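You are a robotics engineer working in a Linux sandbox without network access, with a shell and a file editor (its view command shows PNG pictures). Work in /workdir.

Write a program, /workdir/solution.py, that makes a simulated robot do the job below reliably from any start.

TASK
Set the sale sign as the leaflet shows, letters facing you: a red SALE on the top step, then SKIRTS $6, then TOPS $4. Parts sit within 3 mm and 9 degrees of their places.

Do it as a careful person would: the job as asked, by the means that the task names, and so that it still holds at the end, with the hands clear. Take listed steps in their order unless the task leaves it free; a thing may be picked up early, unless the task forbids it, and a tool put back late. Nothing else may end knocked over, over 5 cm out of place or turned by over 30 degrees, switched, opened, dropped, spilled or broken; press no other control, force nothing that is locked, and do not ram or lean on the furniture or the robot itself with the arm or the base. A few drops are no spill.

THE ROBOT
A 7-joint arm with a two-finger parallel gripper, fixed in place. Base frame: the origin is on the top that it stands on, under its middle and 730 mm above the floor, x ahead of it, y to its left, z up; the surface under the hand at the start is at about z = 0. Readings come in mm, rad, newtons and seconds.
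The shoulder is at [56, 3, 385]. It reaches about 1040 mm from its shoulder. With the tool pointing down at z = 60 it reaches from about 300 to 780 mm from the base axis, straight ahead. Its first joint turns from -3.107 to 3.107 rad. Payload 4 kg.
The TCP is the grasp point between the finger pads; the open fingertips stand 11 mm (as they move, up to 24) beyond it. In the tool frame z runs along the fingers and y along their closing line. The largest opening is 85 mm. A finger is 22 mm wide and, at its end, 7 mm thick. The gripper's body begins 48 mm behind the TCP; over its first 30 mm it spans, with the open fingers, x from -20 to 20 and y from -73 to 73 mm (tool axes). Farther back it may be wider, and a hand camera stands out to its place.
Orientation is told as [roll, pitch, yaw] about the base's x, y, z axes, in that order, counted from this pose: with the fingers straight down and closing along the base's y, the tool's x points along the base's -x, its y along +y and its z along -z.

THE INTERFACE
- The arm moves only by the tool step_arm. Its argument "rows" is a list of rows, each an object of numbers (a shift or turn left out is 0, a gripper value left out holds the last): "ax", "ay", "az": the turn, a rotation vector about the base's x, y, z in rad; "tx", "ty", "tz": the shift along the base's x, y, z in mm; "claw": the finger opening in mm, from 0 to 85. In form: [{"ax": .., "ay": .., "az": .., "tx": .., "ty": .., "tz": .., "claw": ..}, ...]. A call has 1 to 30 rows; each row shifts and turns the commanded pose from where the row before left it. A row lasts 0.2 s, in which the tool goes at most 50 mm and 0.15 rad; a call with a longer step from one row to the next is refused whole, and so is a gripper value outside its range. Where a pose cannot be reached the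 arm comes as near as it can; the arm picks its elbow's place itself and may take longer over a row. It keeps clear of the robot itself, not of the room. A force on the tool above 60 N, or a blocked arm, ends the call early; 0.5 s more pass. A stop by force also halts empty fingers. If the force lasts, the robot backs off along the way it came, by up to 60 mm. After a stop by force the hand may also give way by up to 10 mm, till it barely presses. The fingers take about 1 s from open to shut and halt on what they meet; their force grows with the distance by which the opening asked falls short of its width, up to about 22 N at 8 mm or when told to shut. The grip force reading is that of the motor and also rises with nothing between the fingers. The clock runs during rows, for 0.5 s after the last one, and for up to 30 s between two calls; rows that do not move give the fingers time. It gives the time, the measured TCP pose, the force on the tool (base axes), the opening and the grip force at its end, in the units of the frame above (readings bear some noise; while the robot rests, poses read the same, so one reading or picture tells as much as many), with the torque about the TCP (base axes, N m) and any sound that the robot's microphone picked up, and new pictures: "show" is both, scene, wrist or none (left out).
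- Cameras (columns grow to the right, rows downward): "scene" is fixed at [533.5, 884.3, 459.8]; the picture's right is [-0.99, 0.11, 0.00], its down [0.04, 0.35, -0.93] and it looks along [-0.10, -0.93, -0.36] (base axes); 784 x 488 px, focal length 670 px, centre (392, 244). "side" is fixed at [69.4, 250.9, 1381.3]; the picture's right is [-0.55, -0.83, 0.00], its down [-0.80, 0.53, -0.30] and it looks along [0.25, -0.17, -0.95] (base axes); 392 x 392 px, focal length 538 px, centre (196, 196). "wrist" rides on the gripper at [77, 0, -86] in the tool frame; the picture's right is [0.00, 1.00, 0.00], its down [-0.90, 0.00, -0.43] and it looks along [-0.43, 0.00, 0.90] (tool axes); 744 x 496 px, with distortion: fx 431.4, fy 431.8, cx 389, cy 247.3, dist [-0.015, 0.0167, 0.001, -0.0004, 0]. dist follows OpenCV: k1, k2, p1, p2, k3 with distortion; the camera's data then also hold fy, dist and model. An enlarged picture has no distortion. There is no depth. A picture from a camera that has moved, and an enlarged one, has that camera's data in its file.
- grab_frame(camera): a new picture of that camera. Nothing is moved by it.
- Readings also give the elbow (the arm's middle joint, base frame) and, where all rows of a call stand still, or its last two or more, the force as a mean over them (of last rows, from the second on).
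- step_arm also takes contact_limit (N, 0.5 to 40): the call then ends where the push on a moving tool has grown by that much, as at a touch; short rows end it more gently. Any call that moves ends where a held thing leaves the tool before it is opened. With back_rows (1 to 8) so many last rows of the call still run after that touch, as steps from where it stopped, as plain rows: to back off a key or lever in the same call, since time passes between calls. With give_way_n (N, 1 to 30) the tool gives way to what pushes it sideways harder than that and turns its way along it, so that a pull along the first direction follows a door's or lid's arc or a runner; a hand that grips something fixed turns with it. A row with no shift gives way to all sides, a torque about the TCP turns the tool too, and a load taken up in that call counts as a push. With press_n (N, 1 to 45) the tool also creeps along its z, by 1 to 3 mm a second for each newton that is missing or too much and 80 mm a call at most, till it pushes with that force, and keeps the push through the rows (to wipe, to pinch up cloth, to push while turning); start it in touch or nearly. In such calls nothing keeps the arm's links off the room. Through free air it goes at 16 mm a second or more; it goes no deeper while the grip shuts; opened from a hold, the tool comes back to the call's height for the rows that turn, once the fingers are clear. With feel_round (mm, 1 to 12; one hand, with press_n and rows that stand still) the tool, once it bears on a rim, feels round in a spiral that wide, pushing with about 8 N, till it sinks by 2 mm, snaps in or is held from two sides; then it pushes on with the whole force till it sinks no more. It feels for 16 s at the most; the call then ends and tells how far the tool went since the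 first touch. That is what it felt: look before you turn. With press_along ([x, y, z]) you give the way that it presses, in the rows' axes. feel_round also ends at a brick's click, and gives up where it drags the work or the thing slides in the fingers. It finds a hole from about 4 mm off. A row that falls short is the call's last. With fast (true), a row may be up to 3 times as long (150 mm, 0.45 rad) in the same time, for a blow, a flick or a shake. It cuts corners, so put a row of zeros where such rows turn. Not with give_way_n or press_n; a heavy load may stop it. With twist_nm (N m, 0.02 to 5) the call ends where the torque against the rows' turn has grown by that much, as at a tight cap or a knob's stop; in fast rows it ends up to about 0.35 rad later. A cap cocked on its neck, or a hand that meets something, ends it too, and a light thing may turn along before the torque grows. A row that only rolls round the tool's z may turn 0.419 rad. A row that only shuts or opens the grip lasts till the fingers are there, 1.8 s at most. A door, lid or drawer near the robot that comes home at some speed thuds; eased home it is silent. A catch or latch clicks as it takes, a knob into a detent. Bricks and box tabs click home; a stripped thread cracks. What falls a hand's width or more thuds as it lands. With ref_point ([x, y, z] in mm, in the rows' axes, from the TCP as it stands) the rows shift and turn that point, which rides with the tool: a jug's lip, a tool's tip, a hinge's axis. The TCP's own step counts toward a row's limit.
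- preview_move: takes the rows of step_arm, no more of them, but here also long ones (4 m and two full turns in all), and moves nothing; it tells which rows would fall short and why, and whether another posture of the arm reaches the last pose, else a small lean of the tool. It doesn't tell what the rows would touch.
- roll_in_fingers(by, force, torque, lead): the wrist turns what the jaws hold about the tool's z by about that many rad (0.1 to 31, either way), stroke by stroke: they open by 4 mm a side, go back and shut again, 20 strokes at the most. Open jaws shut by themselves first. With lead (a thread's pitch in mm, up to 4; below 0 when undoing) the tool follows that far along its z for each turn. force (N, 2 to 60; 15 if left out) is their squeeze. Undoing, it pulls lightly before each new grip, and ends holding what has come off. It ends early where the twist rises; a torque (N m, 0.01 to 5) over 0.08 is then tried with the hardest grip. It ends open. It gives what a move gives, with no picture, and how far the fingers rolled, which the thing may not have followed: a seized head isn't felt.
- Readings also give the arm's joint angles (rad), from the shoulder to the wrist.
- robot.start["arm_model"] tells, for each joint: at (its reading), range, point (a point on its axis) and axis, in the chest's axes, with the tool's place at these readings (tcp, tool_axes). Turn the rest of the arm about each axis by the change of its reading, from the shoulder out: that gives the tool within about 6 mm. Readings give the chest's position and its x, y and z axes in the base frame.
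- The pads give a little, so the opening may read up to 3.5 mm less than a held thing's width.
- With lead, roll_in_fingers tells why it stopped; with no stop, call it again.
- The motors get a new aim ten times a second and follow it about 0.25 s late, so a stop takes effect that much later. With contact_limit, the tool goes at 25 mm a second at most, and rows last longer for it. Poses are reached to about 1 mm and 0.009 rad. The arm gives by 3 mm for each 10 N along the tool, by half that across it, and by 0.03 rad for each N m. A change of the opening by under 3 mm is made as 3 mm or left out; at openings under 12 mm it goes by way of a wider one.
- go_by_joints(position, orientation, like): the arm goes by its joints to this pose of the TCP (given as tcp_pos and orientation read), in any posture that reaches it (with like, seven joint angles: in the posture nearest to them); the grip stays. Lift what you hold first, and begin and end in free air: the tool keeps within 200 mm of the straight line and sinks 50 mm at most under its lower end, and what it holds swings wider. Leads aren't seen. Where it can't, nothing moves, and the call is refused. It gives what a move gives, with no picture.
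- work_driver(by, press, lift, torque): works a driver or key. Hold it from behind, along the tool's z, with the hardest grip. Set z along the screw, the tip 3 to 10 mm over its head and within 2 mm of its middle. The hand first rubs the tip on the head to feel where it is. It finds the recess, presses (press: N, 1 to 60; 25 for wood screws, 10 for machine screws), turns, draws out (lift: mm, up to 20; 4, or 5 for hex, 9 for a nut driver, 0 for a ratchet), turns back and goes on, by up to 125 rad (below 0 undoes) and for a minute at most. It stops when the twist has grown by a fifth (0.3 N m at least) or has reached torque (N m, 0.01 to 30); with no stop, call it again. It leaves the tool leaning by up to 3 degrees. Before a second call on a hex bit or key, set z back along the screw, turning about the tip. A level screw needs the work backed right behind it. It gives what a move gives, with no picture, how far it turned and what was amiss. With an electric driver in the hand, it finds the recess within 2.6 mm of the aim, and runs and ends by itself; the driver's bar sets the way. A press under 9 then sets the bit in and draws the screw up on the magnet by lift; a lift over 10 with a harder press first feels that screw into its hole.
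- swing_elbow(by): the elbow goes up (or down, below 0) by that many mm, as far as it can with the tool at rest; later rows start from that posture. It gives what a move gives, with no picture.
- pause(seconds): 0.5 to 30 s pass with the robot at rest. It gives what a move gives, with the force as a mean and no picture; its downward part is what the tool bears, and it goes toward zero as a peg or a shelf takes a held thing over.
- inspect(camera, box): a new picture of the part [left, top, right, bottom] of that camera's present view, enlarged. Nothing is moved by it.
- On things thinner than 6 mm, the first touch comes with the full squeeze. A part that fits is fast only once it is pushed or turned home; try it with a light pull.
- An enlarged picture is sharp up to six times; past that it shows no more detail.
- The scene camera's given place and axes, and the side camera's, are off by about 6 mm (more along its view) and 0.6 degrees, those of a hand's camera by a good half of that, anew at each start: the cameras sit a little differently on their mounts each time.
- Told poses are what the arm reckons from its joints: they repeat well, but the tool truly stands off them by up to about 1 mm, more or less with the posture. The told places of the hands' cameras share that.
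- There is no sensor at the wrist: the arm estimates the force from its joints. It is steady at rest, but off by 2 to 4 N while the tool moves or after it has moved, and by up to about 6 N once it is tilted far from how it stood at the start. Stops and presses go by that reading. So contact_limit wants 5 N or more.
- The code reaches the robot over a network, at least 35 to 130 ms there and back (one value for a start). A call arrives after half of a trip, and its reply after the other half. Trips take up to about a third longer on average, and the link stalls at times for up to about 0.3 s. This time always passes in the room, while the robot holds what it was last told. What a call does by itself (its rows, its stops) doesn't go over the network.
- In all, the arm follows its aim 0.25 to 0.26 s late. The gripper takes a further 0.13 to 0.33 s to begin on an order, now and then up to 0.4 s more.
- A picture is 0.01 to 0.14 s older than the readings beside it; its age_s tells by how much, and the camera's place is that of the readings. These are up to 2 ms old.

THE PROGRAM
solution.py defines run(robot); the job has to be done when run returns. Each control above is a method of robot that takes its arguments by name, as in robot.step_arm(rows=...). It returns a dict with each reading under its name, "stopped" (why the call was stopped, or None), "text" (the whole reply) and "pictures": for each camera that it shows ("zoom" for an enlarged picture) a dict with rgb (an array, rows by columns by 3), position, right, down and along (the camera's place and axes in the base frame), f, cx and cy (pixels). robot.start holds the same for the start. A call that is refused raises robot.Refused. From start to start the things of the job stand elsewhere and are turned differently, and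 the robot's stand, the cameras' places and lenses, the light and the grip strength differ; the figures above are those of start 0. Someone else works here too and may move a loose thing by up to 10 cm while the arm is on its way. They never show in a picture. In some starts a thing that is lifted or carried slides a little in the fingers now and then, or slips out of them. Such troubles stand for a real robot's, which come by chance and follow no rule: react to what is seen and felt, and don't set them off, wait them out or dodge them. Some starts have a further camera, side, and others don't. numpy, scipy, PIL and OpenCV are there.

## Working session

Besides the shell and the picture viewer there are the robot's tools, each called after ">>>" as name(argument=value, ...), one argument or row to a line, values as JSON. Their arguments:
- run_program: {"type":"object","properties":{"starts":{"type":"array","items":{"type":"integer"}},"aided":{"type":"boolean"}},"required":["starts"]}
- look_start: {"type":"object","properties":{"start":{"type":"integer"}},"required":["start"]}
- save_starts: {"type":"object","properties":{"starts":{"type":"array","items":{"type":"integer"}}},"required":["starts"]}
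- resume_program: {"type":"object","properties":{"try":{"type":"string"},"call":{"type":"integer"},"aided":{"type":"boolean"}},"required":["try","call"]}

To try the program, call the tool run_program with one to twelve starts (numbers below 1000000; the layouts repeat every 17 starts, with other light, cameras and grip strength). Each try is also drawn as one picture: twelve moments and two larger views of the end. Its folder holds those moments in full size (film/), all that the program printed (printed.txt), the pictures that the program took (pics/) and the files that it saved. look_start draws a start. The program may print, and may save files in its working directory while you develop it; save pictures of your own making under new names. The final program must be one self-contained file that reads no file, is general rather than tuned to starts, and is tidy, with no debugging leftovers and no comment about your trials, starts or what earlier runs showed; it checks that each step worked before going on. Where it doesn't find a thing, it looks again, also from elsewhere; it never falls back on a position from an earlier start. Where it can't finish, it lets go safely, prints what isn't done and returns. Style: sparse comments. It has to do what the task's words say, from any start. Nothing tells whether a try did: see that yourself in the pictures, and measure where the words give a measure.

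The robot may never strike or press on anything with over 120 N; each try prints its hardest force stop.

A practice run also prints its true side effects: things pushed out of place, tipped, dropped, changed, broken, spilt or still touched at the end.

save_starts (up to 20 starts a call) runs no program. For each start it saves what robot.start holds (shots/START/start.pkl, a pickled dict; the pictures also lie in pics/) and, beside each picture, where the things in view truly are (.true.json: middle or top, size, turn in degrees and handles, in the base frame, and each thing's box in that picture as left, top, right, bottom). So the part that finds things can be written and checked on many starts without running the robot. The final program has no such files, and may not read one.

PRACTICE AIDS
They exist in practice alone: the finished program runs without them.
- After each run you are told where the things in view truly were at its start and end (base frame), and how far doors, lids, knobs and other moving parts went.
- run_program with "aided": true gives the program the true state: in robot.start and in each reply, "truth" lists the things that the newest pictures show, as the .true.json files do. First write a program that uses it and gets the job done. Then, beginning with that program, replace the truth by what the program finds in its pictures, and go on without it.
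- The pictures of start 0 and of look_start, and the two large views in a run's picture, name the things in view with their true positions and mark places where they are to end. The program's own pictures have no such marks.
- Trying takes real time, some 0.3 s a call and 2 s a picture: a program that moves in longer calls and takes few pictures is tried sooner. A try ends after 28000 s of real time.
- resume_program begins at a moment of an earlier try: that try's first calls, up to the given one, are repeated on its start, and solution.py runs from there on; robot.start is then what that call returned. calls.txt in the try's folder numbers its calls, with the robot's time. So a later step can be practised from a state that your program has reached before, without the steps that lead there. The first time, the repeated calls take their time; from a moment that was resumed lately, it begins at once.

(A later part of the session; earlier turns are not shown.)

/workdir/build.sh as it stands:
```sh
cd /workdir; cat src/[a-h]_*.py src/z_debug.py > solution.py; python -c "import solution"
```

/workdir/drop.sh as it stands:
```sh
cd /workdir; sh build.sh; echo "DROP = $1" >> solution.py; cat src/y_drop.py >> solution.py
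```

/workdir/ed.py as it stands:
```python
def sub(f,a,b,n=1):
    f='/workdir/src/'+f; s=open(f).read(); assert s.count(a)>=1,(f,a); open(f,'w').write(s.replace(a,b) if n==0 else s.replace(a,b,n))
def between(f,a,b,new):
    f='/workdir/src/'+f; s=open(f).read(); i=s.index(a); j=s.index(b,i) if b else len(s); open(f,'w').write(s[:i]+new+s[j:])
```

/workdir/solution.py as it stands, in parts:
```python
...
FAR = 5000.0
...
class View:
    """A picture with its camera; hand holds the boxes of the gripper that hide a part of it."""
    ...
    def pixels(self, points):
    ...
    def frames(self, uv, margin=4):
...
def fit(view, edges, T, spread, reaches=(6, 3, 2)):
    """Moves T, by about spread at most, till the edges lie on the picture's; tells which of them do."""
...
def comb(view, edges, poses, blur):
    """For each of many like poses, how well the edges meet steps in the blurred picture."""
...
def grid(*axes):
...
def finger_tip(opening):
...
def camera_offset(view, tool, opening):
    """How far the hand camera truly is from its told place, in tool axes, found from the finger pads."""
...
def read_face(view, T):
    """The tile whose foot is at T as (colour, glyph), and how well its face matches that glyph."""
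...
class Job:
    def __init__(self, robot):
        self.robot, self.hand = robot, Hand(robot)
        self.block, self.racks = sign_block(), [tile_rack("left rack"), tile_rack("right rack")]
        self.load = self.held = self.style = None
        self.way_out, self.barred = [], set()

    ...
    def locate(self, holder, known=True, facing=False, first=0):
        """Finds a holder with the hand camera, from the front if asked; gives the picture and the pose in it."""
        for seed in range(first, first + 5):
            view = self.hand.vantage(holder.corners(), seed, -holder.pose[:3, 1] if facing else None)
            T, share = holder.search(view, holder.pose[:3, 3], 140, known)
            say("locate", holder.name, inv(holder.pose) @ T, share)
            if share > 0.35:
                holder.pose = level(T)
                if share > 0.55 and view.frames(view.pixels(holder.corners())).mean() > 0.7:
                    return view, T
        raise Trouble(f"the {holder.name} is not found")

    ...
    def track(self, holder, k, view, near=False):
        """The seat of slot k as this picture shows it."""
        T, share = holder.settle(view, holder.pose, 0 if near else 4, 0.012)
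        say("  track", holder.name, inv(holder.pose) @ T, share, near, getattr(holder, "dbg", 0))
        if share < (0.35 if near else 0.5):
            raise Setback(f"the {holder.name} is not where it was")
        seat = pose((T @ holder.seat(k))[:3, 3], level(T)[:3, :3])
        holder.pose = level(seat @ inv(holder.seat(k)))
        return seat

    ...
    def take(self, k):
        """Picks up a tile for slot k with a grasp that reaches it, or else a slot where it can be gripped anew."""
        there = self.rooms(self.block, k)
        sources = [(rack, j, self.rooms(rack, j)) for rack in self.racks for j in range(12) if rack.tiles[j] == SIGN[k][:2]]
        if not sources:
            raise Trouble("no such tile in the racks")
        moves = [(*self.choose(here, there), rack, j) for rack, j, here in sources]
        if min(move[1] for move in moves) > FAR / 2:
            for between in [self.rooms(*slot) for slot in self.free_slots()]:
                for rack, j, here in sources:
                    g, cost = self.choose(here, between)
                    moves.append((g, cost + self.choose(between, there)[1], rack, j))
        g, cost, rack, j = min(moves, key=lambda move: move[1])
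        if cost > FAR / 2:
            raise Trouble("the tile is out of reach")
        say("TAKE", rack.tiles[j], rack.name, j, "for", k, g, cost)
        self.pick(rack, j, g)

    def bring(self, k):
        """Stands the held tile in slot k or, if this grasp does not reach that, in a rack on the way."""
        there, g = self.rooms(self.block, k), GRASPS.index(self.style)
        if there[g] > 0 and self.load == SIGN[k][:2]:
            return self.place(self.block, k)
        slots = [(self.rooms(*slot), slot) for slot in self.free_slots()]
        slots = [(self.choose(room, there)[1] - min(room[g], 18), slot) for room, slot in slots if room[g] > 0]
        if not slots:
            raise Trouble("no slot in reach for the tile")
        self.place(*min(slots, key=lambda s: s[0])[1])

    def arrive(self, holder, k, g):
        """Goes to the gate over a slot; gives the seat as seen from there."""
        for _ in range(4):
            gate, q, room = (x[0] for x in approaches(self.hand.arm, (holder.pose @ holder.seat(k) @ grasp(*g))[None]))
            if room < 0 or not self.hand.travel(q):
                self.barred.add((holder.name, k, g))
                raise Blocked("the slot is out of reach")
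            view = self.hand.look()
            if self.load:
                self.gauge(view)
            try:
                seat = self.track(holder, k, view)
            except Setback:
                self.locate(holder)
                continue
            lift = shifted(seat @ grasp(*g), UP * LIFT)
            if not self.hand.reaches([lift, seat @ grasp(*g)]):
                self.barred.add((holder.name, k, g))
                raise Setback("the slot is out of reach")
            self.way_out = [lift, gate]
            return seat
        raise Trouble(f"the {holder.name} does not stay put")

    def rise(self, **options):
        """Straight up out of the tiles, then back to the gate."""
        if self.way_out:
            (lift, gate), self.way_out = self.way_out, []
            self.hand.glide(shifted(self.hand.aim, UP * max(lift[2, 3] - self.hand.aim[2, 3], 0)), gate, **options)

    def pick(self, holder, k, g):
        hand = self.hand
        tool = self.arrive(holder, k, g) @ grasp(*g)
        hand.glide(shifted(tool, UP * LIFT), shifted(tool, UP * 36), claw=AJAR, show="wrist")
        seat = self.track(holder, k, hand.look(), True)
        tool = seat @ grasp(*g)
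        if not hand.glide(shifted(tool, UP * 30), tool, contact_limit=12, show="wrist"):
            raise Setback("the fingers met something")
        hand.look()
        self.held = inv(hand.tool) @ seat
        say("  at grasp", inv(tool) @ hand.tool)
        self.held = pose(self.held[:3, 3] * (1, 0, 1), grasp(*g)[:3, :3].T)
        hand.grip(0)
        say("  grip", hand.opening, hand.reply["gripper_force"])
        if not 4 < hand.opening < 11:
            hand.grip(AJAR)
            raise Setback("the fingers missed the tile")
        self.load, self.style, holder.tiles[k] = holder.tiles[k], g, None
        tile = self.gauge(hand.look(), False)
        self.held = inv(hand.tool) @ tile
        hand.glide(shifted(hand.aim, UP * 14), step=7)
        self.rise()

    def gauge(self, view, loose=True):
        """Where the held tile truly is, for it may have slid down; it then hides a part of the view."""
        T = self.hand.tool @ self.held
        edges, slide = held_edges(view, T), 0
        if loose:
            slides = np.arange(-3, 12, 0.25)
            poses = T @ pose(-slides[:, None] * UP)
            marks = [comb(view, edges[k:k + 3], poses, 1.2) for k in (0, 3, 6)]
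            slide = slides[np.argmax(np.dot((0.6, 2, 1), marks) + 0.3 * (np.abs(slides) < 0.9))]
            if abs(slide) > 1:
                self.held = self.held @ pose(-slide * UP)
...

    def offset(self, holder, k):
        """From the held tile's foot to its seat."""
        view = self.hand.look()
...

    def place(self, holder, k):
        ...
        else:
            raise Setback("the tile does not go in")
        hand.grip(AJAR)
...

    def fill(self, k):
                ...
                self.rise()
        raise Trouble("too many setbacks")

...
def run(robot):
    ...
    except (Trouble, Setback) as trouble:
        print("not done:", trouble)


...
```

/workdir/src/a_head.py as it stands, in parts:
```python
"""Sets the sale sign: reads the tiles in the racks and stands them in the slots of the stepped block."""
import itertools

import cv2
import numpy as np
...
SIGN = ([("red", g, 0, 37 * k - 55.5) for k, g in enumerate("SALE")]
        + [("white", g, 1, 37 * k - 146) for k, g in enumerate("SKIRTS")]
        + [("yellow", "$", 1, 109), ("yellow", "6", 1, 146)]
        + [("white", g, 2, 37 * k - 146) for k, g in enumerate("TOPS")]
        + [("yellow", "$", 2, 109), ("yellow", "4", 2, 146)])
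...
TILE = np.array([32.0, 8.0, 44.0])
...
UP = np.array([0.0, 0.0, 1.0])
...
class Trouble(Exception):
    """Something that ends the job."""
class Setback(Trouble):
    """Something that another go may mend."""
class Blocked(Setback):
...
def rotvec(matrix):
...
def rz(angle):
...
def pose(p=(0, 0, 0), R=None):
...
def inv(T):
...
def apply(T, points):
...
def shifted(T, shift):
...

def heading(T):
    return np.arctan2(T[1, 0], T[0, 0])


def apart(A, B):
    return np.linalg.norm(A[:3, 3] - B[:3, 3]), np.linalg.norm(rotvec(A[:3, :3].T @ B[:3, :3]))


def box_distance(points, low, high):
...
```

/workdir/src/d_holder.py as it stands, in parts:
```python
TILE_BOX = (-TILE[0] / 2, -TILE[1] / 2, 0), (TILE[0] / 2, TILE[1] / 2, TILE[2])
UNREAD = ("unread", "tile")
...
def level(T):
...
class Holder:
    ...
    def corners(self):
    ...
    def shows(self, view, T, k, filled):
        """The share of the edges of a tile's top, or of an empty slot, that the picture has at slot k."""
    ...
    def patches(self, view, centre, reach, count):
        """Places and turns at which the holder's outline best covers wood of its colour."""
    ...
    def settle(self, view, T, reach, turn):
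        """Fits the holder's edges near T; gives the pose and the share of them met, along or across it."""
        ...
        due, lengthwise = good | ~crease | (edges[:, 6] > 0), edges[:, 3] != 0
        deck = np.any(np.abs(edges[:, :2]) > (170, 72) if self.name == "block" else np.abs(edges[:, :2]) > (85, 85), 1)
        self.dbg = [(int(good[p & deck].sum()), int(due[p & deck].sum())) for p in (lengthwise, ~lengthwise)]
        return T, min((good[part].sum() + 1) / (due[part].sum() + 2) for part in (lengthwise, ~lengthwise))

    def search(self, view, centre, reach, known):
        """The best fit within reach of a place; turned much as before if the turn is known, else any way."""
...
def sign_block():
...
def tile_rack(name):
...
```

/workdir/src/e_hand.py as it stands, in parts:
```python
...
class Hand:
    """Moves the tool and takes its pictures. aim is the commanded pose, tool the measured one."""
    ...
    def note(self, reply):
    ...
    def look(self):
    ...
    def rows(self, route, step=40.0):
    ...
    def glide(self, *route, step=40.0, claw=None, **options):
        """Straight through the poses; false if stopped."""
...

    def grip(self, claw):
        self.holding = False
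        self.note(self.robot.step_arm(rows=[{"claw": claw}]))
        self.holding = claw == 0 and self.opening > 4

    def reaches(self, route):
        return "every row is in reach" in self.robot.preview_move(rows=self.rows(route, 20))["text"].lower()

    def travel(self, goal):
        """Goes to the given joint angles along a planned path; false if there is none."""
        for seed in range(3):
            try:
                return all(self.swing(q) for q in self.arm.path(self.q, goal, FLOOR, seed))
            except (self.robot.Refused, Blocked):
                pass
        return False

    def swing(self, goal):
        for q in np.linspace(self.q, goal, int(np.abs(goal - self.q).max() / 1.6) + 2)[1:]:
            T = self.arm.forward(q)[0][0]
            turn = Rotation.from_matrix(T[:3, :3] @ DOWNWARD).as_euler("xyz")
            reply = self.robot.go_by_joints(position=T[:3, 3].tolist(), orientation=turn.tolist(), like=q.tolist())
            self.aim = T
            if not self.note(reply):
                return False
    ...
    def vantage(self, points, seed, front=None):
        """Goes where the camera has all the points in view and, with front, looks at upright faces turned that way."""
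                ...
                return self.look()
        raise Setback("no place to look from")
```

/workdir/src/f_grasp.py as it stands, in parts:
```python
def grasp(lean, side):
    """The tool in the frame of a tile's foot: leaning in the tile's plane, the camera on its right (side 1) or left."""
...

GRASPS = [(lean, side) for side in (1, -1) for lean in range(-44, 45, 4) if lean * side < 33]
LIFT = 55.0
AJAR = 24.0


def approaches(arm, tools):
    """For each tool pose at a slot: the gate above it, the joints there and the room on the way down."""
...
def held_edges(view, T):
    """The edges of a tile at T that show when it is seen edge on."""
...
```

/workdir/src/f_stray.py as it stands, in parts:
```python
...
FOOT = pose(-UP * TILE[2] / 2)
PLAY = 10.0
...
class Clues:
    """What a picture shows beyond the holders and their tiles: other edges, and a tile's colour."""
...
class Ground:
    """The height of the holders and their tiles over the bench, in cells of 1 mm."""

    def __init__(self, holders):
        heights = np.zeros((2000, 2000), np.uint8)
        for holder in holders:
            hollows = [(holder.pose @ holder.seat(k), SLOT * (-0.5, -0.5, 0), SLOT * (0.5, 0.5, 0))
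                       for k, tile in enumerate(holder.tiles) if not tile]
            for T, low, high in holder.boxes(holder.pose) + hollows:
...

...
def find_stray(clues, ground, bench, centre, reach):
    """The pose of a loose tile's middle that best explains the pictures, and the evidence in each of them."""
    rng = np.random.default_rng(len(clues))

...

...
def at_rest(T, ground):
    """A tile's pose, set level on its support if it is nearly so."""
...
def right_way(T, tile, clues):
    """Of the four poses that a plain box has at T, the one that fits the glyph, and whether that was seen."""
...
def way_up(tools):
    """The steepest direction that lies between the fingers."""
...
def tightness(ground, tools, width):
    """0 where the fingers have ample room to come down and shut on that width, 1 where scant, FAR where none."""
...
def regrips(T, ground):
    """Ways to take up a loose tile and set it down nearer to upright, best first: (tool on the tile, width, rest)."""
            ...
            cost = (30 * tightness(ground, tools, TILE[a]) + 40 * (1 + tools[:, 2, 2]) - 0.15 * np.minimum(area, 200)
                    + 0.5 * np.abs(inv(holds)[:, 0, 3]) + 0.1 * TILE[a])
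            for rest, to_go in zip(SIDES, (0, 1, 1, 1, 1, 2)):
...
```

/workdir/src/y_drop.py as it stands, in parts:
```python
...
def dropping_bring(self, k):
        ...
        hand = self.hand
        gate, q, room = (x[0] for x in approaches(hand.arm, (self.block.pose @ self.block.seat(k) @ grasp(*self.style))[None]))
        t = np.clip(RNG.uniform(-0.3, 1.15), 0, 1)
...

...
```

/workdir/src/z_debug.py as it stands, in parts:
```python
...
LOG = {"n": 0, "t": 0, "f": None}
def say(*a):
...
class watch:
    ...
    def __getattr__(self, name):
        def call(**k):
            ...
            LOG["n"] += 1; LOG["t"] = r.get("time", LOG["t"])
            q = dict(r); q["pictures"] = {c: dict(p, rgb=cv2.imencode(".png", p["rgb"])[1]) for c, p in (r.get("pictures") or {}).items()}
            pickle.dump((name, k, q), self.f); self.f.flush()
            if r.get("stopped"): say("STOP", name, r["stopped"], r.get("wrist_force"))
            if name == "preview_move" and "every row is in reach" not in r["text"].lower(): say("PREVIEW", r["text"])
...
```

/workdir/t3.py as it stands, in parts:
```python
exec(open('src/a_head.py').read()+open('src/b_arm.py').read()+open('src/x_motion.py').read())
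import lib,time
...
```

```bash
cd /workdir && cp -r src src_before_stray && python - <<'E'
from ed import *
sub('f_stray.py','+ 0.5 * np.abs(inv(holds)[:, 0, 3]) + 0.1 * TILE[a])','+ 0.4 * np.linalg.norm(apply(holds, finger_tip(TILE[a]) * UP[None])[:, 0], axis=1) + 0.1 * TILE[a])')
sub('d_holder.py','''        deck = np.any(np.abs(edges[:, :2]) > (170, 72) if self.name == "block" else np.abs(edges[:, :2]) > (85, 85), 1)
        self.dbg = [(int(good[p & deck].sum()), int(due[p & deck].sum())) for p in (lengthwise, ~lengthwise)]
''','')
E
cat > src/g_job.py <<'E'


@dataclass
class Stray:
    """A tile that is in no known slot: where it went missing, and its pose if it was set down on purpose."""
    tile: tuple
    place: np.ndarray
    pose: np.ndarray = None


class Job:
    def __init__(self, robot):
        self.robot, self.hand = robot, Hand(robot)
        self.arm = self.hand.arm
        self.block, self.racks = sign_block(), [tile_rack("left rack"), tile_rack("right rack")]
        self.holders = [self.block, *self.racks]
        self.load = self.held = self.style = self.stray = None
        self.way_out, self.barred, self.seeds = [], set(), itertools.count()

    # Finding the block and the racks

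    def calibrate(self):
        for opening in (85, 70, 55):
            self.hand.grip(opening)
            offset, share = camera_offset(self.hand.look(), self.hand.tool, self.hand.opening)
            say("offset", offset, share)
            if share > 0.6:
                self.hand.offset = offset
                break
        self.hand.grip(AJAR)

    def overviews(self):
        pictures, home = self.robot.start["pictures"], self.hand.aim
        yield from (View(pictures[name]) for name in ("scene", "side") if name in pictures)
        for turn in (0, 1, 2, -1, -2):
            self.hand.glide(home @ pose(R=rz(turn)))
            yield self.hand.look()

    def survey(self):
        """Rough places. The racks flank the block and give the bench its frame."""
        blocks, racks = [], []
        for view in self.overviews():
            blocks += [(*patch, view) for patch in self.block.patches(view, (0, 0), 850, 1)]
            racks += [(*patch, view) for patch in self.racks[0].patches(view, (0, 0), 850, 2)]
            for found in sorted(itertools.product(blocks, racks, racks), key=lambda f: -min(p[0] for p in f)):
                middle, left, right = (patch[1][:3, 3] for patch in found)
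                if (min(patch[0] for patch in found) > 0.33 and np.cross(right, left)[2] > 0
                        and np.linalg.norm(right - left) > 450 and np.linalg.norm((left + right) / 2 - middle) < 200):
                    for holder, (_, T, seen) in zip(self.holders, found):
                        holder.pose = pose(T[:3, 3], rz(bearing(right - left)))
                        holder.pose = level(holder.search(seen, T[:3, 3], 30, holder is not self.block)[0])
                    left, right = (rack.pose[:3, 3] for rack in self.racks)
                    self.arm.bench = pose((left + right) / 2, rz(bearing(right - left)))
                    return
        raise Trouble("the block and the racks are not found")

    def locate(self, holder, known=True, facing=False, first=0):
        """Finds a holder with the hand camera, from the front if asked; gives the picture and the pose in it."""
        for seed in range(first, first + 6):
            view = self.hand.vantage(holder.corners(), seed, -holder.pose[:3, 1] if facing else None)
            T, share = holder.search(view, holder.pose[:3, 3], 140, known) if view else (None, 0)
            say("locate", holder.name, view and inv(holder.pose) @ T, share)
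            if share > 0.35:
                holder.pose = level(T)
                if share > 0.55 and view.frames(view.pixels(holder.corners())).mean() > 0.7:
                    return view, T
        raise Trouble(f"the {holder.name} is not found")

    def read_rack(self, rack):
        rack.tiles = [UNREAD] * len(rack.slots)
        for attempt in range(6):
            view, T = self.locate(rack, attempt > 0, True, attempt)
            for k in [k for k, tile in enumerate(rack.tiles) if tile == UNREAD]:
                tile, mark = read_face(view, T @ rack.seat(k))
                say("  read", k, tile, mark, rack.shows(view, T, k, True), rack.shows(view, T, k, False))
                if mark > 0.72:
                    rack.tiles[k] = tile
                elif rack.shows(view, T, k, False) > 0.3 + rack.shows(view, T, k, True):
                    rack.tiles[k] = None
            if UNREAD not in rack.tiles:
                return
            if all(tile in (None, UNREAD) for tile in rack.tiles):
                rack.pose, rack.tiles = rack.pose @ pose(R=rz(np.pi)), rack.tiles[::-1]

    def track(self, holder, k, view, near=False):
        """The seat of slot k as this picture shows it."""
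        T, share = holder.settle(view, holder.pose, 0 if near else 4, 0.012)
        say("  track", holder.name, inv(holder.pose) @ T, share, near)
        if share < (0.35 if near else 0.5):
            raise Setback(f"the {holder.name} is not where it was")
        seat = pose((T @ holder.seat(k))[:3, 3], level(T)[:3, :3])
        holder.pose = level(seat @ inv(holder.seat(k)))
        return seat

    # From slot to slot

    def rooms(self, holder, k):
        barred = [(holder.name, k, g) in self.barred for g in range(len(GRASPS))]
        return np.where(barred, -FAR, approaches(self.arm, holder.pose @ holder.seat(k) @ GRASPS)[2])

    def free_slots(self):
        return [(rack, j) for rack in self.racks for j, tile in enumerate(rack.tiles) if not tile]

    def routes(self, sources, k):
        """For each source's rooms, a grasp and its cost: one that reaches slot k, or else a slot to grip anew in."""
        there = self.rooms(self.block, k)
        routes = [choose(here, there) for here in sources]
        if min(cost for cost, _ in routes) > FAR / 2:
            for between in [self.rooms(*slot) for slot in self.free_slots()]:
                for n, here in enumerate(sources):
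                    cost, g = choose(here, between)
                    routes[n] = min(routes[n], (cost + choose(between, there)[0], g))
        return routes

    def take(self, k):
        sources = [(rack, j) for rack in self.racks for j, tile in enumerate(rack.tiles) if tile == SIGN[k][:2]]
        if not sources:
            raise Trouble("there is no such tile in the racks")
        (cost, g), (rack, j) = min(zip(self.routes([self.rooms(*slot) for slot in sources], k), sources), key=lambda r: r[0])
        if cost > FAR / 2:
            raise Trouble("the tile is out of reach")
        say("TAKE", rack.tiles[j], rack.name, j, "for", k, STYLES[g], cost)
        self.pick(rack, j, g)

    def bring(self, k):
        """Stands the held tile in slot k or, if this grasp does not reach that, in a rack on the way."""
        there = self.rooms(self.block, k)
        if there[self.style] > 0:
            self.place(self.block, k)
        else:
            self.shelve(there)

    def shelve(self, onward):
        slots = [(self.rooms(*slot), slot) for slot in self.free_slots()]
        slots = [(choose(room, onward)[0] - min(room[self.style], 18), slot) for room, slot in slots if room[self.style] > 0]
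        if not slots:
            raise Trouble("no slot is in reach")
        self.place(*min(slots, key=lambda s: s[0])[1])

    def arrive(self, holder, k, g):
        """Goes to the gate over a slot; gives the seat as seen from there."""
        for _ in range(4):
            try:
                gate = self.hand.go_over(holder.pose @ holder.seat(k) @ GRASPS[g])
            except Blocked:
                self.barred.add((holder.name, k, g))
                raise
            view = self.hand.look()
            if self.load:
                self.gauge(view)
            try:
                seat = self.track(holder, k, view)
            except Setback:
                self.locate(holder)
                continue
            self.way_out = [shifted(seat @ GRASPS[g], UP * LIFT), gate]
            return seat
        raise Trouble(f"the {holder.name} does not stay put")

    def rise(self, **options):
        """Straight up out of the tiles, then back to the gate."""
        if self.way_out:
            (lift, gate), self.way_out = self.way_out, []
            self.hand.glide(shifted(self.hand.aim, UP * max(lift[2, 3] - self.hand.aim[2, 3], 0)), gate, **options)

    def pick(self, holder, k, g):
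        hand, tile = self.hand, holder.tiles[k]
        tool = self.arrive(holder, k, g) @ GRASPS[g]
        hand.glide(shifted(tool, UP * LIFT), shifted(tool, UP * 36), claw=AJAR, show="wrist")
        seat = self.track(holder, k, hand.look(), True)
        tool = seat @ GRASPS[g]
        reached = hand.glide(shifted(tool, UP * 30), tool, contact_limit=12, show="wrist")
        holder.tiles[k], self.stray = None, Stray(tile, seat[:3, 3])
        if not reached:
            raise Setback("the fingers met something")
        self.seize(seat, g)

    def seize(self, foot, g):
        """Shuts the fingers on the faces of the tile at foot, and lifts it."""
        hand = self.hand
        hand.look()
        self.held = pose((inv(hand.tool) @ foot)[:3, 3] * (1, 0, 1), GRASPS[g][:3, :3].T)
        hand.clasp(TILE[1])
        self.load, self.style, self.stray = self.stray.tile, g, None
        tile = self.gauge(hand.look(), False)
        self.held = inv(hand.tool) @ tile
        hand.glide(shifted(hand.aim, UP * 14), step=7)
        self.rise()

    def gauge(self, view, loose=True):
        """Where the held tile truly is, for it may have slid down; it then hides a part of the view."""
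        T = self.hand.tool @ self.held
        edges = held_edges(view, T)
        if loose:
            slides = np.arange(-3, 12, 0.25)
            poses = T @ pose(-slides[:, None] * UP)
            marks = [comb(view, edges[k:k + 3], poses, 1.2) for k in (0, 3, 6)]
            slide = slides[np.argmax(np.dot((0.6, 2, 1), marks) + 0.3 * (np.abs(slides) < 0.9))]
            if abs(slide) > 1:
                say("  SLIDE", slide)
                self.held = self.held @ pose(-slide * UP)
                T = self.hand.tool @ self.held
        F, good = fit(view, edges, T, (1.5, 0.5, 0.4, 0.002, 0.015 if loose else 0.004, 0.002), (5, 3, 2))
        say("  gauge", inv(T) @ F, good[:9].astype(int), good.mean(), self.hand.opening)
        view.hand.append((F, *TILE_BOX))
        return F

    def offset(self, holder, k):
        """From the held tile's foot to its seat."""
        view = self.hand.look()
        tile = self.gauge(view)
        seat = self.track(holder, k, view, True)
        say("  tile", inv(seat) @ tile)
        return seat[:3, 3] - tile[:3, 3]

    def place(self, holder, k):
        hand = self.hand
        seat = self.arrive(holder, k, self.style)
        say("PLACE", self.load, holder.name, k)
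        goal = seat @ GRASPS[self.style]
        goal = shifted(goal, seat[:3, 3] - (goal @ self.held)[:3, 3])
        if not hand.glide(shifted(goal, UP * LIFT), shifted(goal, UP * 17), contact_limit=15, show="wrist"):
            raise Setback("something is in the way")
        for n in range(16):
            dither = 0.3 * n ** 0.5 * np.array([1.6 * np.sin(2.4 * n), np.cos(2.4 * n), 0])
            goal = pose(self.offset(holder, k) + hand.tool[:3, 3] + seat[:3, :3] @ dither, goal[:3, :3])
            hand.glide(shifted(goal, UP * 14), shifted(goal, UP * 0.8), step=2.5, contact_limit=7, show="wrist")
            say("  insert", seat[:3, :3].T @ (hand.tool[:3, 3] - goal[:3, 3]), hand.reply["wrist_force"])
            if self.offset(holder, k)[2] > -5.5:
                break
            hand.glide(shifted(hand.aim, UP * (goal[2, 3] + 17 - hand.aim[2, 3])), show="wrist")
        else:
            raise Setback("the tile does not go in")
        hand.grip(AJAR)
        holder.tiles[k], self.load = self.load, None
        self.rise(show="wrist")
        view = hand.look()
        T, share = holder.settle(view, holder.pose, 0, 0)
        say("  check", share, holder.shows(view, T, k, True))
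        if share < 0.5 or holder.shows(view, T, k, True) < 0.7:
            self.confirm(holder, [k])

    def confirm(self, holder, slots):
        """Reads the tiles in these slots from the front. The first that is not there counts as a stray."""
        for attempt in range(4):
            view, T = self.locate(holder, True, True, attempt)
            say("  proof", *[read_face(view, T @ holder.seat(k), holder.tiles[k])[1] for k in slots])
            slots = [k for k in slots if read_face(view, T @ holder.seat(k), holder.tiles[k])[1] < 0.8]
            if not slots:
                return
        self.stray = Stray(holder.tiles[slots[0]], (T @ holder.seat(slots[0]))[:3, 3])
        holder.tiles[slots[0]] = None

    # Getting back a tile that went astray

    def scan(self, centre, reach, facing, turns):
        points = centre + grid((-reach, reach), (-reach, reach), (0, 30))
        views = [self.hand.vantage(points, next(self.seeds), rz(facing + turn)[:, 0]) for turn in turns]
        return [Clues(view, self.holders, self.stray.tile[0]) for view in views if view]

    def sightings(self, ground):
        """Likely poses of the stray with the pictures that show them, from ever farther off."""
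        if self.stray.pose is not None:
            yield self.stray.pose, []
        place = self.stray.place * (1, 1, 0)
        for holder in self.holders:
            if box_distance(apply(inv(holder.pose), place), holder.low, holder.high) < 120:
                self.locate(holder)
        ground.draw(self.holders)
        around = [radius * rz(turn)[:, 0] for radius, n in ((170, 6), (330, 10)) for turn in np.arange(n) * 2 * np.pi / n]
        around.sort(key=lambda step: np.linalg.norm(step) + 0.3 * np.linalg.norm(place + step - self.block.pose[:3, 3]))
        for centre in place + [0 * UP, 0 * UP, *around]:
            clues = self.scan(centre, 90, next(self.seeds), (0, 2.1, 4.2))
            if clues:
                T, marks = find_stray(clues, ground, self.arm.bench, centre, 140)
                say("  sighting", centre, T, np.array(marks))
                if sum(marks) > 5:
                    yield T, clues

    def seek(self, ground):
        """The pose of the stray's middle, and whether its glyph was seen."""
        for T, clues in self.sightings(ground):
            close = self.scan(T[:3, 3], 25, bearing(T[:3, 1]), (0, np.pi / 2, np.pi, -np.pi / 2))
            if len(close) > 1:
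                T, marks = find_stray(close + clues, ground, self.arm.bench, T[:3, 3], 35)
                say("  closer", T, np.array(marks))
                if sum(marks[:len(close)]) > 11:
                    return right_way(at_rest(T, ground), self.stray.tile, close + clues)
        raise Trouble("the tile is lost")

    def retrieve(self, k):
        """Takes up the stray as from a slot if it stands so; else sets it down in the open, nearer to upright."""
        ground = Ground(self.holders)
        T, read = self.seek(ground)
        say("FOUND", self.stray.tile, T[:3, 3], T[2, :3], read, dump(self, T))
        self.stray.place, self.stray.pose = T[:3, 3], T
        tools = T @ FOOT @ GRASPS
        tight = tightness(ground, tools, TILE[1])
        [(cost, g)] = self.routes([np.minimum(approaches(self.arm, tools)[2], 18 - 10 * tight)], k)
        if read and cost < FAR / 2:
            say("  as from a slot", STYLES[g])
            self.reach_for(tools[g], TILE[1])
            self.seize(T @ FOOT, g)
            return self.hand.grip(0)
        spot, ways = self.open_spot(), regrips(T, ground)
        luck = np.random.default_rng(next(self.seeds)).uniform(0, 12 * self.mishaps, len(ways))
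        for _, hold, width, rest in [ways[n] for n in np.argsort([way[0] for way in ways] + luck)]:
            if approaches(self.arm, (T @ hold)[None])[2][0] > 3:
                goal = self.landing(spot, hold, rest, ground)
                if goal is not None:
                    say("  regrip", width, (T @ hold)[2, :3], "to", rest[2].round(), goal[:3, 3])
                    self.reach_for(T @ hold, width)
                    self.hand.clasp(width)
                    self.hand.glide(shifted(self.hand.aim, UP * 25), step=5, contact_limit=15)
                    self.rise()
                    self.set_down(goal @ hold, width)
                    self.stray.place, self.stray.pose = goal[:3, 3], goal
                    return
        raise Trouble("the tile lies where the fingers cannot get it")

    def open_spot(self):
        """A place on the bench in front of the left rack."""
        spots = apply(self.arm.bench, grid(range(-375, 0, 25), range(-300, -125, 25), [0]))
        clear = np.min([box_distance(apply(inv(h.pose), spots), h.low, h.high) for h in self.holders], 0)
        out = np.linalg.norm((spots - self.arm.shoulder)[:, :2], axis=1)
        return spots[np.argmin(np.abs(out - 480) / 3 - np.minimum(clear, 160))]

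    def landing(self, spot, hold, rest, ground):
        """The tile's pose at the spot, turned so that the arm can set it down and then grip it anew."""
        turns = heading(self.block.pose) + np.radians(np.arange(-180, 180, 15))
        goals = pose(spot + UP * np.abs(rest[2] @ TILE) / 2, rz(turns) @ rest)
        room = np.minimum(approaches(self.arm, goals @ hold)[2], 20) - FAR * (tightness(ground, goals @ hold, TILE[1]) > 1)
        then = [approaches(self.arm, goals @ way[1])[2] for way in regrips(goals[0], ground)[:2]]
        best = np.argmax(room + np.clip(np.max(then, 0), 0, 20) - FAR * (room < 3) - np.abs(turns - turns[12]))
        return goals[best] if room[best] >= 3 else None

    def reach_for(self, tool, width):
        hand = self.hand
        self.way_out = [shifted(tool, UP * LIFT), hand.go_over(tool)]
        hand.grip(width + PLAY)
        hand.glide(self.way_out[0], shifted(tool, way_up(tool) * 30), contact_limit=12)
        if not hand.glide(tool, step=2.5, contact_limit=7):
            say("  touched", inv(tool) @ hand.tool)
            if hand.tool[2, 3] > tool[2, 3] + 3:
                raise Setback("the fingers met something")
            hand.glide(shifted(hand.aim, UP * 3))

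    def set_down(self, tool, width):
        hand = self.hand
        self.way_out = [shifted(tool, UP * LIFT), hand.go_over(tool)]
        hand.glide(self.way_out[0], shifted(tool, UP * 20))
        hand.glide(shifted(tool, -UP), step=1.5, contact_limit=6)
        say("  set down", (hand.tool - tool)[:3, 3], hand.reply["wrist_force"])
        hand.grip(width + PLAY)
        hand.glide(shifted(hand.aim, UP * 30), step=6)
        self.rise()

    # The job

    def fill(self, k):
        self.mishaps = 0
        for _ in range(30):
            if self.block.tiles[k] and not self.stray:
                return
            try:
                if self.load:
                    self.bring(k)
                elif self.stray:
                    self.retrieve(k)
                else:
                    self.take(k)
            except (Setback, self.robot.Refused) as setback:
                say("SETBACK", setback, self.hand.tool)
                self.mishaps += 1
                if isinstance(setback, Slipped):
                    self.load, self.stray = None, Stray(self.load or self.stray.tile, self.hand.tool[:3, 3])
                self.rise()
        raise Trouble("too many setbacks")

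    def work(self):
        self.calibrate()
        self.survey()
        for rack in self.racks:
            self.read_rack(rack)
        self.locate(self.block, False)
        for k in range(len(SIGN)):
            try:
                self.fill(k)
            except Trouble as trouble:
                say("TROUBLE", trouble)
                self.stray = None
                self.rise()
        self.confirm(self.block, [k for k in range(len(SIGN)) if self.block.tiles[k]])


def run(robot):
    try:
        Job(watch(robot)).work()
    except (Trouble, Setback) as trouble:
        print("not done:", trouble)
E
python - <<'E'
from ed import *
sub('a_head.py','import itertools\n','import itertools\nfrom dataclasses import dataclass\n')
sub('a_head.py','''def heading(T):
    return np.arctan2(T[1, 0], T[0, 0])


def apart(A, B):
    return np.linalg.norm(A[:3, 3] - B[:3, 3]), np.linalg.norm(rotvec(A[:3, :3].T @ B[:3, :3]))
''','''def bearing(v):
    return np.arctan2(v[1], v[0])


def heading(T):
    return bearing(T[:3, 0])
''')
sub('f_grasp.py','''GRASPS = [(lean, side) for side in (1, -1) for lean in range(-44, 45, 4) if lean * side < 33]
LIFT = 55.0
AJAR = 24.0
''','''STYLES = np.array([(lean, side) for side in (1, -1) for lean in range(-44, 45, 4) if lean * side < 33])
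GRASPS = np.array([grasp(*style) for style in STYLES])
LIFT = 55.0
AJAR = 24.0


def choose(*rooms):
    """Given the room that each grasp has at some slots, the cost and the number of the best grasp for all of them."""
    (lean, side), room = STYLES.T, np.min(rooms, 0)
    cost = 0.3 * np.abs(lean) + 4 * (lean * side < 0) + (side < 0) - np.minimum(room, 18) + FAR * (room < 6)
    return cost.min(), int(cost.argmin())
''')
between('e_hand.py','    def grip(self, claw):','    def travel(','''    def grip(self, claw):
        self.holding = False
        self.note(self.robot.step_arm(rows=[{"claw": claw}]))

    def clasp(self, width):
        """Shuts the fingers on something of that width, or opens them again."""
        before = self.opening
        self.grip(0)
        say("  grip", self.opening, self.reply["gripper_force"])
        if not -4 < self.opening - width < 3:
            self.grip(before)
            raise Setback("the fingers missed the tile")
        self.holding = True

    def go_over(self, tool):
        """Goes to the gate above a pose, in a posture from which the arm gets down to it; gives the gate."""
        gate, q, room = (x[0] for x in approaches(self.arm, tool[None]))
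        if room > 0 and self.travel(q):
            preview = self.robot.preview_move(rows=self.rows([shifted(tool, UP * LIFT), tool], 20))
            if "every row is in reach" in preview["text"].lower():
                return gate
        raise Blocked("the place is out of reach")

''')
sub('e_hand.py','''        raise Setback("no place to look from")
''','''        return None
''')
sub('f_stray.py','''    def __init__(self, holders):
        heights''','''    def __init__(self, holders):
        self.draw(holders)

    def draw(self, holders):
        heights''')
sub('g_job.py','''            self.seize(T @ FOOT, g)
            return self.hand.grip(0)
''','''            return self.seize(T @ FOOT, g)
''')
E
cat >> src/z_debug.py <<'E'


def dump(job, T):
    pickle.dump((LOG["n"], job.stray.tile, T, job.hand.offset, job.arm.bench, [(h.pose, list(h.tiles)) for h in job.holders]), open("found%04d.pkl" % LOG["n"], "wb"))
    near = [t for t in LOG.get("truth", {}).values() if np.linalg.norm(t["centre"] - T[:3, 3]) < 20]
    return [("err", (T[:3, 3] - t["centre"]).round(1).tolist(), t["tilt"]) for t in near]
E
python - <<'E'
from ed import *
sub('z_debug.py','''            q = dict(r)''','''            if r.get("truth") and r.get("pictures"): LOG["truth"] = {k: t for k, t in enumerate(r["truth"]) if "tile" in t["name"]}
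            q = dict(r)''')
sub('y_drop.py','self.block.seat(k) @ grasp(*self.style)','self.block.seat(k) @ GRASPS[self.style]')
E
sed -i '/pickle.dump((LOG\["n"\], self.load, hand.tool/d' src/y_drop.py; grep -n "apart(" src/[a-h]*; sh drop.sh 0.3; tail -32 solution.py | head -12
```

```text
def dump(job, T):
    pickle.dump((LOG["n"], job.stray.tile, T, job.hand.offset, job.arm.bench, [(h.pose, list(h.tiles)) for h in job.holders]), open("found%04d.pkl" % LOG["n"], "wb"))
    near = [t for t in LOG.get("truth", {}).values() if np.linalg.norm(t["centre"] - T[:3, 3]) < 20]
    return [("err", (T[:3, 3] - t["centre"]).round(1).tolist(), t["tilt"]) for t in near]
DROP = 0.3


RNG = np.random.default_rng(int(abs(hash(str(np.random.rand()))) % 1e6))
plain_bring = Job.bring


def dropping_bring(self, k):
```

```bash
cd /workdir && python - <<'E'
from ed import *
sub('g_job.py',' - FAR * (tightness(ground, goals @ hold, TILE[1]) > 1)','')
E
sh drop.sh 0.3; cat > sm2.sh <<'E'
for d in "$@"; do for f in runs/${d}_*/log.txt; do echo "== $f  drops $(grep -c DROPPED $f) regrips $(grep -c regrip $f)"; grep -E "${P:-DROPPED|SETBACK|TROUBLE|STOP go|STOP.*blocked|STOP.*above|REFUSED|PREVIEW|sighting|closer|FOUND|regrip|as from|touched|set down|proof}" $f | grep -v "slipped out\|SETBACK dropped" | sed 's/np.float64//g; s/  */ /g' | cut -c1-${W:-170} | head -${N:-60}; done; done
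E
```

```text
(no output)
```

>>> run_program(
  starts=[42,43],
  aided=true,
)

```text
start 42: the program ran to its end; ended at 2744 s after 1143 calls; force stops 0; side effects: none; picture: runs/017_start42/film.png
truly, at the start (base frame, mm): sign block middle [357.0, -152.0, 28.0], turned -137.0 degrees; letter tile middle [102.0, -290.0, 27.0], turned -135.0 degrees; letter tile middle [143.0, -331.0, 27.0], turned -135.0 degrees; letter tile middle [112.0, -362.0, 27.0], turned -135.0 degrees; letter tile middle [184.0, -372.0, 27.0], turned -135.0 degrees; letter tile middle [621.0, 53.0, 27.0], turned -137.0 degrees; letter tile middle [612.0, 125.0, 27.0], turned -137.0 degrees; letter tile middle [652.0, 83.0, 27.0], turned -137.0 degrees; letter tile middle [510.0, 109.0, 27.0], turned -137.0 degrees; letter tile middle [41.0, -351.0, 27.0], turned -135.0 degrees; letter tile middle [479.0, 80.0, 27.0], turned -137.0 degrees; price tile middle [173.0, -301.0, 27.0], turned -135.0 degrees; price tile middle [518.0, 37.0, 27.0], turned -137.0 degrees; letter tile middle [589.0, 24.0, 27.0], turned -137.0 degrees; letter tile middle [132.0, -260.0, 27.0], turned -135.0 degrees; letter tile middle [153.0, -403.0, 27.0], turned -135.0 degrees
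truly, at the end (base frame, mm): sign block middle [357.0, -152.0, 28.0], turned -137.0 degrees; letter tile middle [431.0, -151.0, 67.0], turned -137.0 degrees; letter tile middle [405.0, -176.0, 67.0], turned -137.0 degrees; letter tile middle [377.0, -200.0, 67.0], turned -137.0 degrees; letter tile middle [350.0, -227.0, 67.0], turned -137.0 degrees; letter tile middle [363.0, -161.0, 56.0], turned -137.0 degrees; letter tile middle [436.0, -78.0, 47.0], turned -137.0 degrees; letter tile middle [409.0, -103.0, 47.0], turned -136.0 degrees; letter tile middle [382.0, -128.0, 47.0], turned -137.0 degrees; letter tile middle [429.0, -16.0, 27.0], turned -137.0 degrees; letter tile middle [463.0, -52.0, 47.0], turned -137.0 degrees; price tile middle [243.0, -190.0, 27.0], turned -137.0 degrees; price tile middle [251.0, -252.0, 47.0], turned -137.0 degrees; letter tile middle [354.0, -151.0, 47.0], turned -137.0 degrees; letter tile middle [402.0, -41.0, 27.0], turned -137.0 degrees; letter tile middle [375.0, -66.0, 27.0], turned -137.0 degrees

start 43: the program ran to its end; ended at 12936 s after 4685 calls; force stops 0; side effects: none; picture: runs/017_start43/film.png
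truly, at the start (base frame, mm): sign block middle [395.0, 158.0, 28.0], turned -94.0 degrees; letter tile middle [255.0, -133.0, 27.0], turned -89.0 degrees; letter tile middle [313.0, -132.0, 27.0], turned -89.0 degrees; letter tile middle [314.0, -175.0, 27.0], turned -89.0 degrees; letter tile middle [371.0, -131.0, 27.0], turned -89.0 degrees; letter tile middle [388.0, 476.0, 27.0], turned -90.0 degrees; letter tile middle [330.0, 518.0, 27.0], turned -90.0 degrees; letter tile middle [388.0, 519.0, 27.0], turned -90.0 degrees; letter tile middle [272.0, 432.0, 27.0], turned -90.0 degrees; letter tile middle [256.0, -219.0, 27.0], turned -89.0 degrees; letter tile middle [272.0, 389.0, 27.0], turned -90.0 degrees; price tile middle [312.0, -89.0, 27.0], turned -89.0 degrees; price tile middle [330.0, 389.0, 27.0], turned -90.0 degrees; letter tile middle [388.0, 433.0, 27.0], turned -90.0 degrees; letter tile middle [254.0, -90.0, 27.0], turned -89.0 degrees; letter tile middle [372.0, -174.0, 27.0], turned -89.0 degrees
truly, at the end (base frame, mm): sign block middle [395.0, 158.0, 28.0], turned -94.0 degrees; letter tile middle [448.0, 210.0, 67.0], turned -94.0 degrees; letter tile middle [76.0, 488.0, 4.0], turned -63.0 degrees; letter tile middle [314.0, -175.0, 27.0], turned -89.0 degrees; letter tile middle [371.0, -131.0, 27.0], turned -90.0 degrees; letter tile middle [389.0, 476.0, 27.0], turned -90.0 degrees; letter tile middle [327.0, 520.0, 27.0], turned -90.0 degrees; letter tile middle [266.0, 565.0, 4.0], turned 92.0 degrees; letter tile middle [76.0, 487.0, 30.0], turned -124.0 degrees; letter tile middle [355.0, 308.0, 27.0], turned -94.0 degrees; letter tile middle [270.0, 604.0, 4.0], turned -70.0 degrees; price tile middle [338.0, 53.0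, 27.0], turned -94.0 degrees; price tile middle [384.0, 13.0, 47.0], turned -94.0 degrees; letter tile middle [389.0, 434.0, 27.0], turned -90.0 degrees; letter tile middle [353.0, 270.0, 27.0], turned -94.0 degrees; letter tile middle [349.0, 234.0, 27.0], turned -94.0 degrees
not done: the block is not found
```

```bash
cd /workdir; N=75 sh sm2.sh 017 | head -76
```

```text
== runs/017_start42/log.txt  drops 8 regrips 13
27 57s DROPPED ('red', 'S') 0 0.00 [ 102.9 -290.7 165.3]
41 93s sighting [ 102.9 -290.7 0. ] [68.92 -217.81 3.77 | 77.9 -56.2 -53.1] [10.42 8.36 9.77]
52 115s closer [69.29 -218.11 4.45 | 56.4 83.5 83.5] [ 8.59 9.83 11.12 9.36 10.07 7.76 9.23]
52 115s FOUND ('red', 'S') [ 69.29 -218.11 4. ] [-0. 1. 0.] False [('err', [0.3, -0.1, 0.0], 90)]
52 115s regrip 44.00 [ 0.26 0. -0.97] to [0. 1. 0.] [401.34 337.18 4. ]
66 160s set down [ 0.27 -0.13 -0.37] [0.1, -0.7, 2.9]
78 182s closer [400.92 336.50 4.91 | 84.8 34.0 33.9] [ 5.53 10.49 9.4 11.2 ]
78 182s FOUND ('red', 'S') [400.92 336.5 4. ] [-0. 1. 0.] False [('err', [-1.1, -0.5, 0.0], 90)]
78 182s regrip 32.00 [-0.71 0. -0.71] to [0. 0. 1.] [401.34 337.18 22. ]
92 224s set down [0.83 0.36 0.35] [-0.7, -4.2, 8.1]
105 253s closer [401.04 336.67 22.05 | -0.6 -1.6 43.0] [6.22 6.11 8.72 7.46]
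105 253s FOUND ('red', 'S') [401.04 336.67 22. ] [ 0. 0. -1.] True [('err', [-1.0, -0.3, 0.0], 180)]
105 253s regrip 32.00 [-0.71 -0. -0.71] to [0. 1. 0.] [401.34 337.18 4. ]
119 300s set down [0.15 0.02 0.85] [0.5, -4.2, 5.5]
132 326s closer [400.86 336.99 4.69 | 83.2 32.7 34.2] [11.6 11.13 8.35 9.67]
132 326s FOUND ('red', 'S') [400.86 336.99 4. ] [0. 1. 0.] False [('err', [-1.1, -0.0, 0.0], 90)]
132 326s regrip 32.00 [-0.71 -0. -0.71] to [0. 0. 1.] [401.34 337.18 22. ]
145 365s set down [ 0.03 0.06 -0.05] [-0.2, -5.8, 6.6]
157 388s closer [401.09 335.69 22.08 | 0.2 0.6 43.1] [7.82 6.28 8.03 4.08]
157 388s FOUND ('red', 'S') [401.09 335.69 22. ] [-0. -0. -1.] True [('err', [-0.9, -1.3, 0.0], 180)]
157 388s regrip 32.00 [-0.71 -0. -0.71] to [-0. -1. 0.] [401.34 337.18 4. ]
171 430s set down [ 0.27 0.22 -0.05] [-1.2, 1.3, -1.0]
184 456s closer [401.03 336.88 5.27 | 38.2 -103.5 -100.4] [10.2 10.43 9.92 10.88]
184 456s FOUND ('red', 'S') [401.03 336.88 4. ] [ 0. -1. 0.] True [('err', [-1.0, -0.1, 0.0], 90)]
184 456s regrip 32.00 [-0.71 0. -0.71] to [0. 0. 1.] [401.34 337.18 22. ]
198 500s set down [0.09 0.18 0.35] [-1.9, 0.4, 0.3]
210 523s closer [401.08 336.30 23.52 | 0.2 0.1 43.1] [6.12 7.67 9.96 6.15]
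210 523s FOUND ('red', 'S') [401.08 336.3 22. ] [ 0. -0. 1.] True [('err', [-0.9, -0.7, 0.0], 0)]
210 523s as from a slot [0 1]
240 576s DROPPED ('red', 'A') 1 0.84 [ 394. -201.2 164.6]
254 624s sighting [ 394. -201.2 0. ] [354.56 -245.18 71.86 | -40.8 85.2 38.8] [ 5.22 12.17 9.17]
263 646s closer [354.93 -245.23 73.04 | 96.7 45.6 -96.8] [ 9.73 6.47 11.42 11.78 5.76 8.83 8.39]
263 646s FOUND ('red', 'A') [ 354.93 -245.23 72. ] [-1. 0. 0.] True [('err', [-0.1, 0.8, 0.0], 90)]
263 646s regrip 8.00 [-0. 0. -1.] to [-1. 0. 0.] [401.34 337.18 16. ]
277 688s set down [-0.04 0.22 -0.06] [-1.2, -0.3, 2.1]
289 710s closer [402.36 336.82 16.13 | -33.3 86.3 33.6] [ 8.59 7.65 10.98 5.48]
289 710s FOUND ('red', 'A') [402.36 336.82 16. ] [-1. -0. 0.] True [('err', [0.4, -1.2, 0.0], 90)]
289 710s regrip 8.00 [-0.71 0. -0.71] to [0. 0. 1.] [401.34 337.18 22. ]
307 767s set down [-0.08 0.14 0.65] [-0.2, -2.0, 6.8]
319 788s closer [401.30 336.54 23.21 | -0.3 0.8 -0.9] [7.37 6.84 8.14 6.93]
319 788s FOUND ('red', 'A') [401.3 336.54 22. ] [0. 0. 1.] True [('err', [-0.7, -0.5, 0.0], 0)]
319 788s as from a slot [0 1]
401 926s DROPPED ('white', 'K') 5 0.00 [612.7 125.7 165.5]
412 950s sighting [612.7 125.7 0. ] [611.65 124.63 27.96 | 1.9 -0.3 41.3] [6.18 5.3 0.1 ]
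422 974s closer [612.15 124.20 28.08 | -0.9 -0.9 43.4] [4.34 4.25 5.52 5.27 6.26 4.9 0.29]
422 974s FOUND ('white', 'K') [612.15 124.2 27. ] [-0. 0. 1.] True [('err', [0.1, 0.2, 0.0], 0)]
422 974s as from a slot [0 1]
484 1081s DROPPED ('white', 'T') 8 0.00 [589.3 24.6 165. ]
497 1106s sighting [589.3 24.6 0. ] [588.13 24.67 27.08 | 3.4 0.3 42.4] [3.11 4.51 6.87]
506 1130s closer [588.19 24.80 27.35 | 1.5 0.7 43.1] [1.1 4.78 7.05 1.1 2.46 4.85 5.53]
506 1130s FOUND ('white', 'T') [588.19 24.8 27. ] [ 0. -0. 1.] True [('err', [-1.8, 0.8, 0.0], 0)]
506 1130s as from a slot [0 1]
535 1189s DROPPED ('white', 'S') 9 0.86 [ 348.6 -190.3 166.1]
550 1233s sighting [ 348.6 -190.3 0. ] [457.90 -259.81 22.02 | -7.5 73.6 132.1] [ 5.64 0. -1.82]
557 1250s sighting [ 348.6 -190.3 0. ] [497.97 -220.38 18.48 | 80.4 102.9 73.4] [4.68 0.84 0. ]
567 1268s closer [526.92 -194.44 24.40 | -25.4 105.3 35.2] [-2.97 2.61 -1.85 -3.66 0.27 2.02 0. ]
575 1298s sighting [433.6 -43.08 0. ] [542.12 -174.34 20.63 | -50.7 70.7 19.5] [4.95 0. 0. ]
583 1320s sighting [263.6 -43.08 0. ] [359.93 -157.87 56.45 | 152.5 58.3 7.4] [3.94 3.47 0. ]
592 1344s closer [360.35 -158.45 56.33 | 150.9 59.1 8.0] [ 1.85 0. 2.65 -1.61 3.77 3.23 0. ]
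599 1372s sighting [ 518.6 -190.3 0. ] [418.46 -302.82 29.00 | -72.9 -31.0 154.8] [5.34 1.78]
608 1397s closer [395.93 -325.06 29.13 | 1.4 25.0 31.2] [-3.91 -0.88 2. -0.8 1.11 0. ]
620 1436s sighting [ 178.6 -190.3 0. ] [88.53 -40.75 22.52 | 98.8 35.4 -122.3] [0. 0. 2.69]
625 1449s sighting [ 433.6 -337.52 0. ] [507.45 -210.80 28.21 | -14.2 10.5 40.4] [2.08 3.82]
634 1472s closer [525.71 -197.16 28.03 | 3.0 9.1 48.9] [ 1.93 -1.95 -1.3 1.13 1.31]
646 1517s sighting [ 263.6 -337.52 0. ] [349.38 -356.62 27.71 | -10.9 -32.3 52.8] [3.02 2.14]
654 1534s closer [323.32 -395.15 26.39 | 4.5 -0.3 40.5] [ 2.25 0.31 1.06 -0.17 -0.5 ]
661 1555s sighting [450.58 123.55 0. ] [572.77 102.26 70.48 | -20.6 -13.1 50.7] [ 0. -0.85 2.9 ]
670 1604s sighting [246.62 123.55 0. ] [111.74 254.18 23.00 | -4.2 -10.4 36.5] [1.37 0.07 1.57]
679 1626s sighting [615.58 3.67 0. ] [758.53 164.15 22.99 | 52.8 61.5 -36.7] [0. 0. 5.35]
688 1656s closer [764.94 175.39 16.50 | -99.2 28.8 94.9] [ 2.26 -0.49 -3.42 0. 0. 3.16]
697 1686s sighting [81.62 3.67 0. ] [214.62 -96.38 23.50 | -2.4 69.9 115.8] [0. 1.98 0. ]
703 1710s sighting [ 678.6 -190.3 0. ] [541.44 -181.62 28.47 | -11.3 45.6 32.0] [ 2.93 -0.43]
715 1744s sighting [ 18.6 -190.3 0. ] [-121.32 -318.22 20.40 | 5.0 56.8 -133.8] [-0.02 4.84 0. ]
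722 1768s sighting [ 615.58 -384.27 0. ] [490.37 -231.20 26.88 | 76.2 33.1 -137.7] [ 4.14 -0.68]
731 1794s sighting [ 81.62 -384.27 0. ] [-73.88 -289.31 4.42 | 89.7 39.6 33.6] [1.22 2.38 0. ]
```

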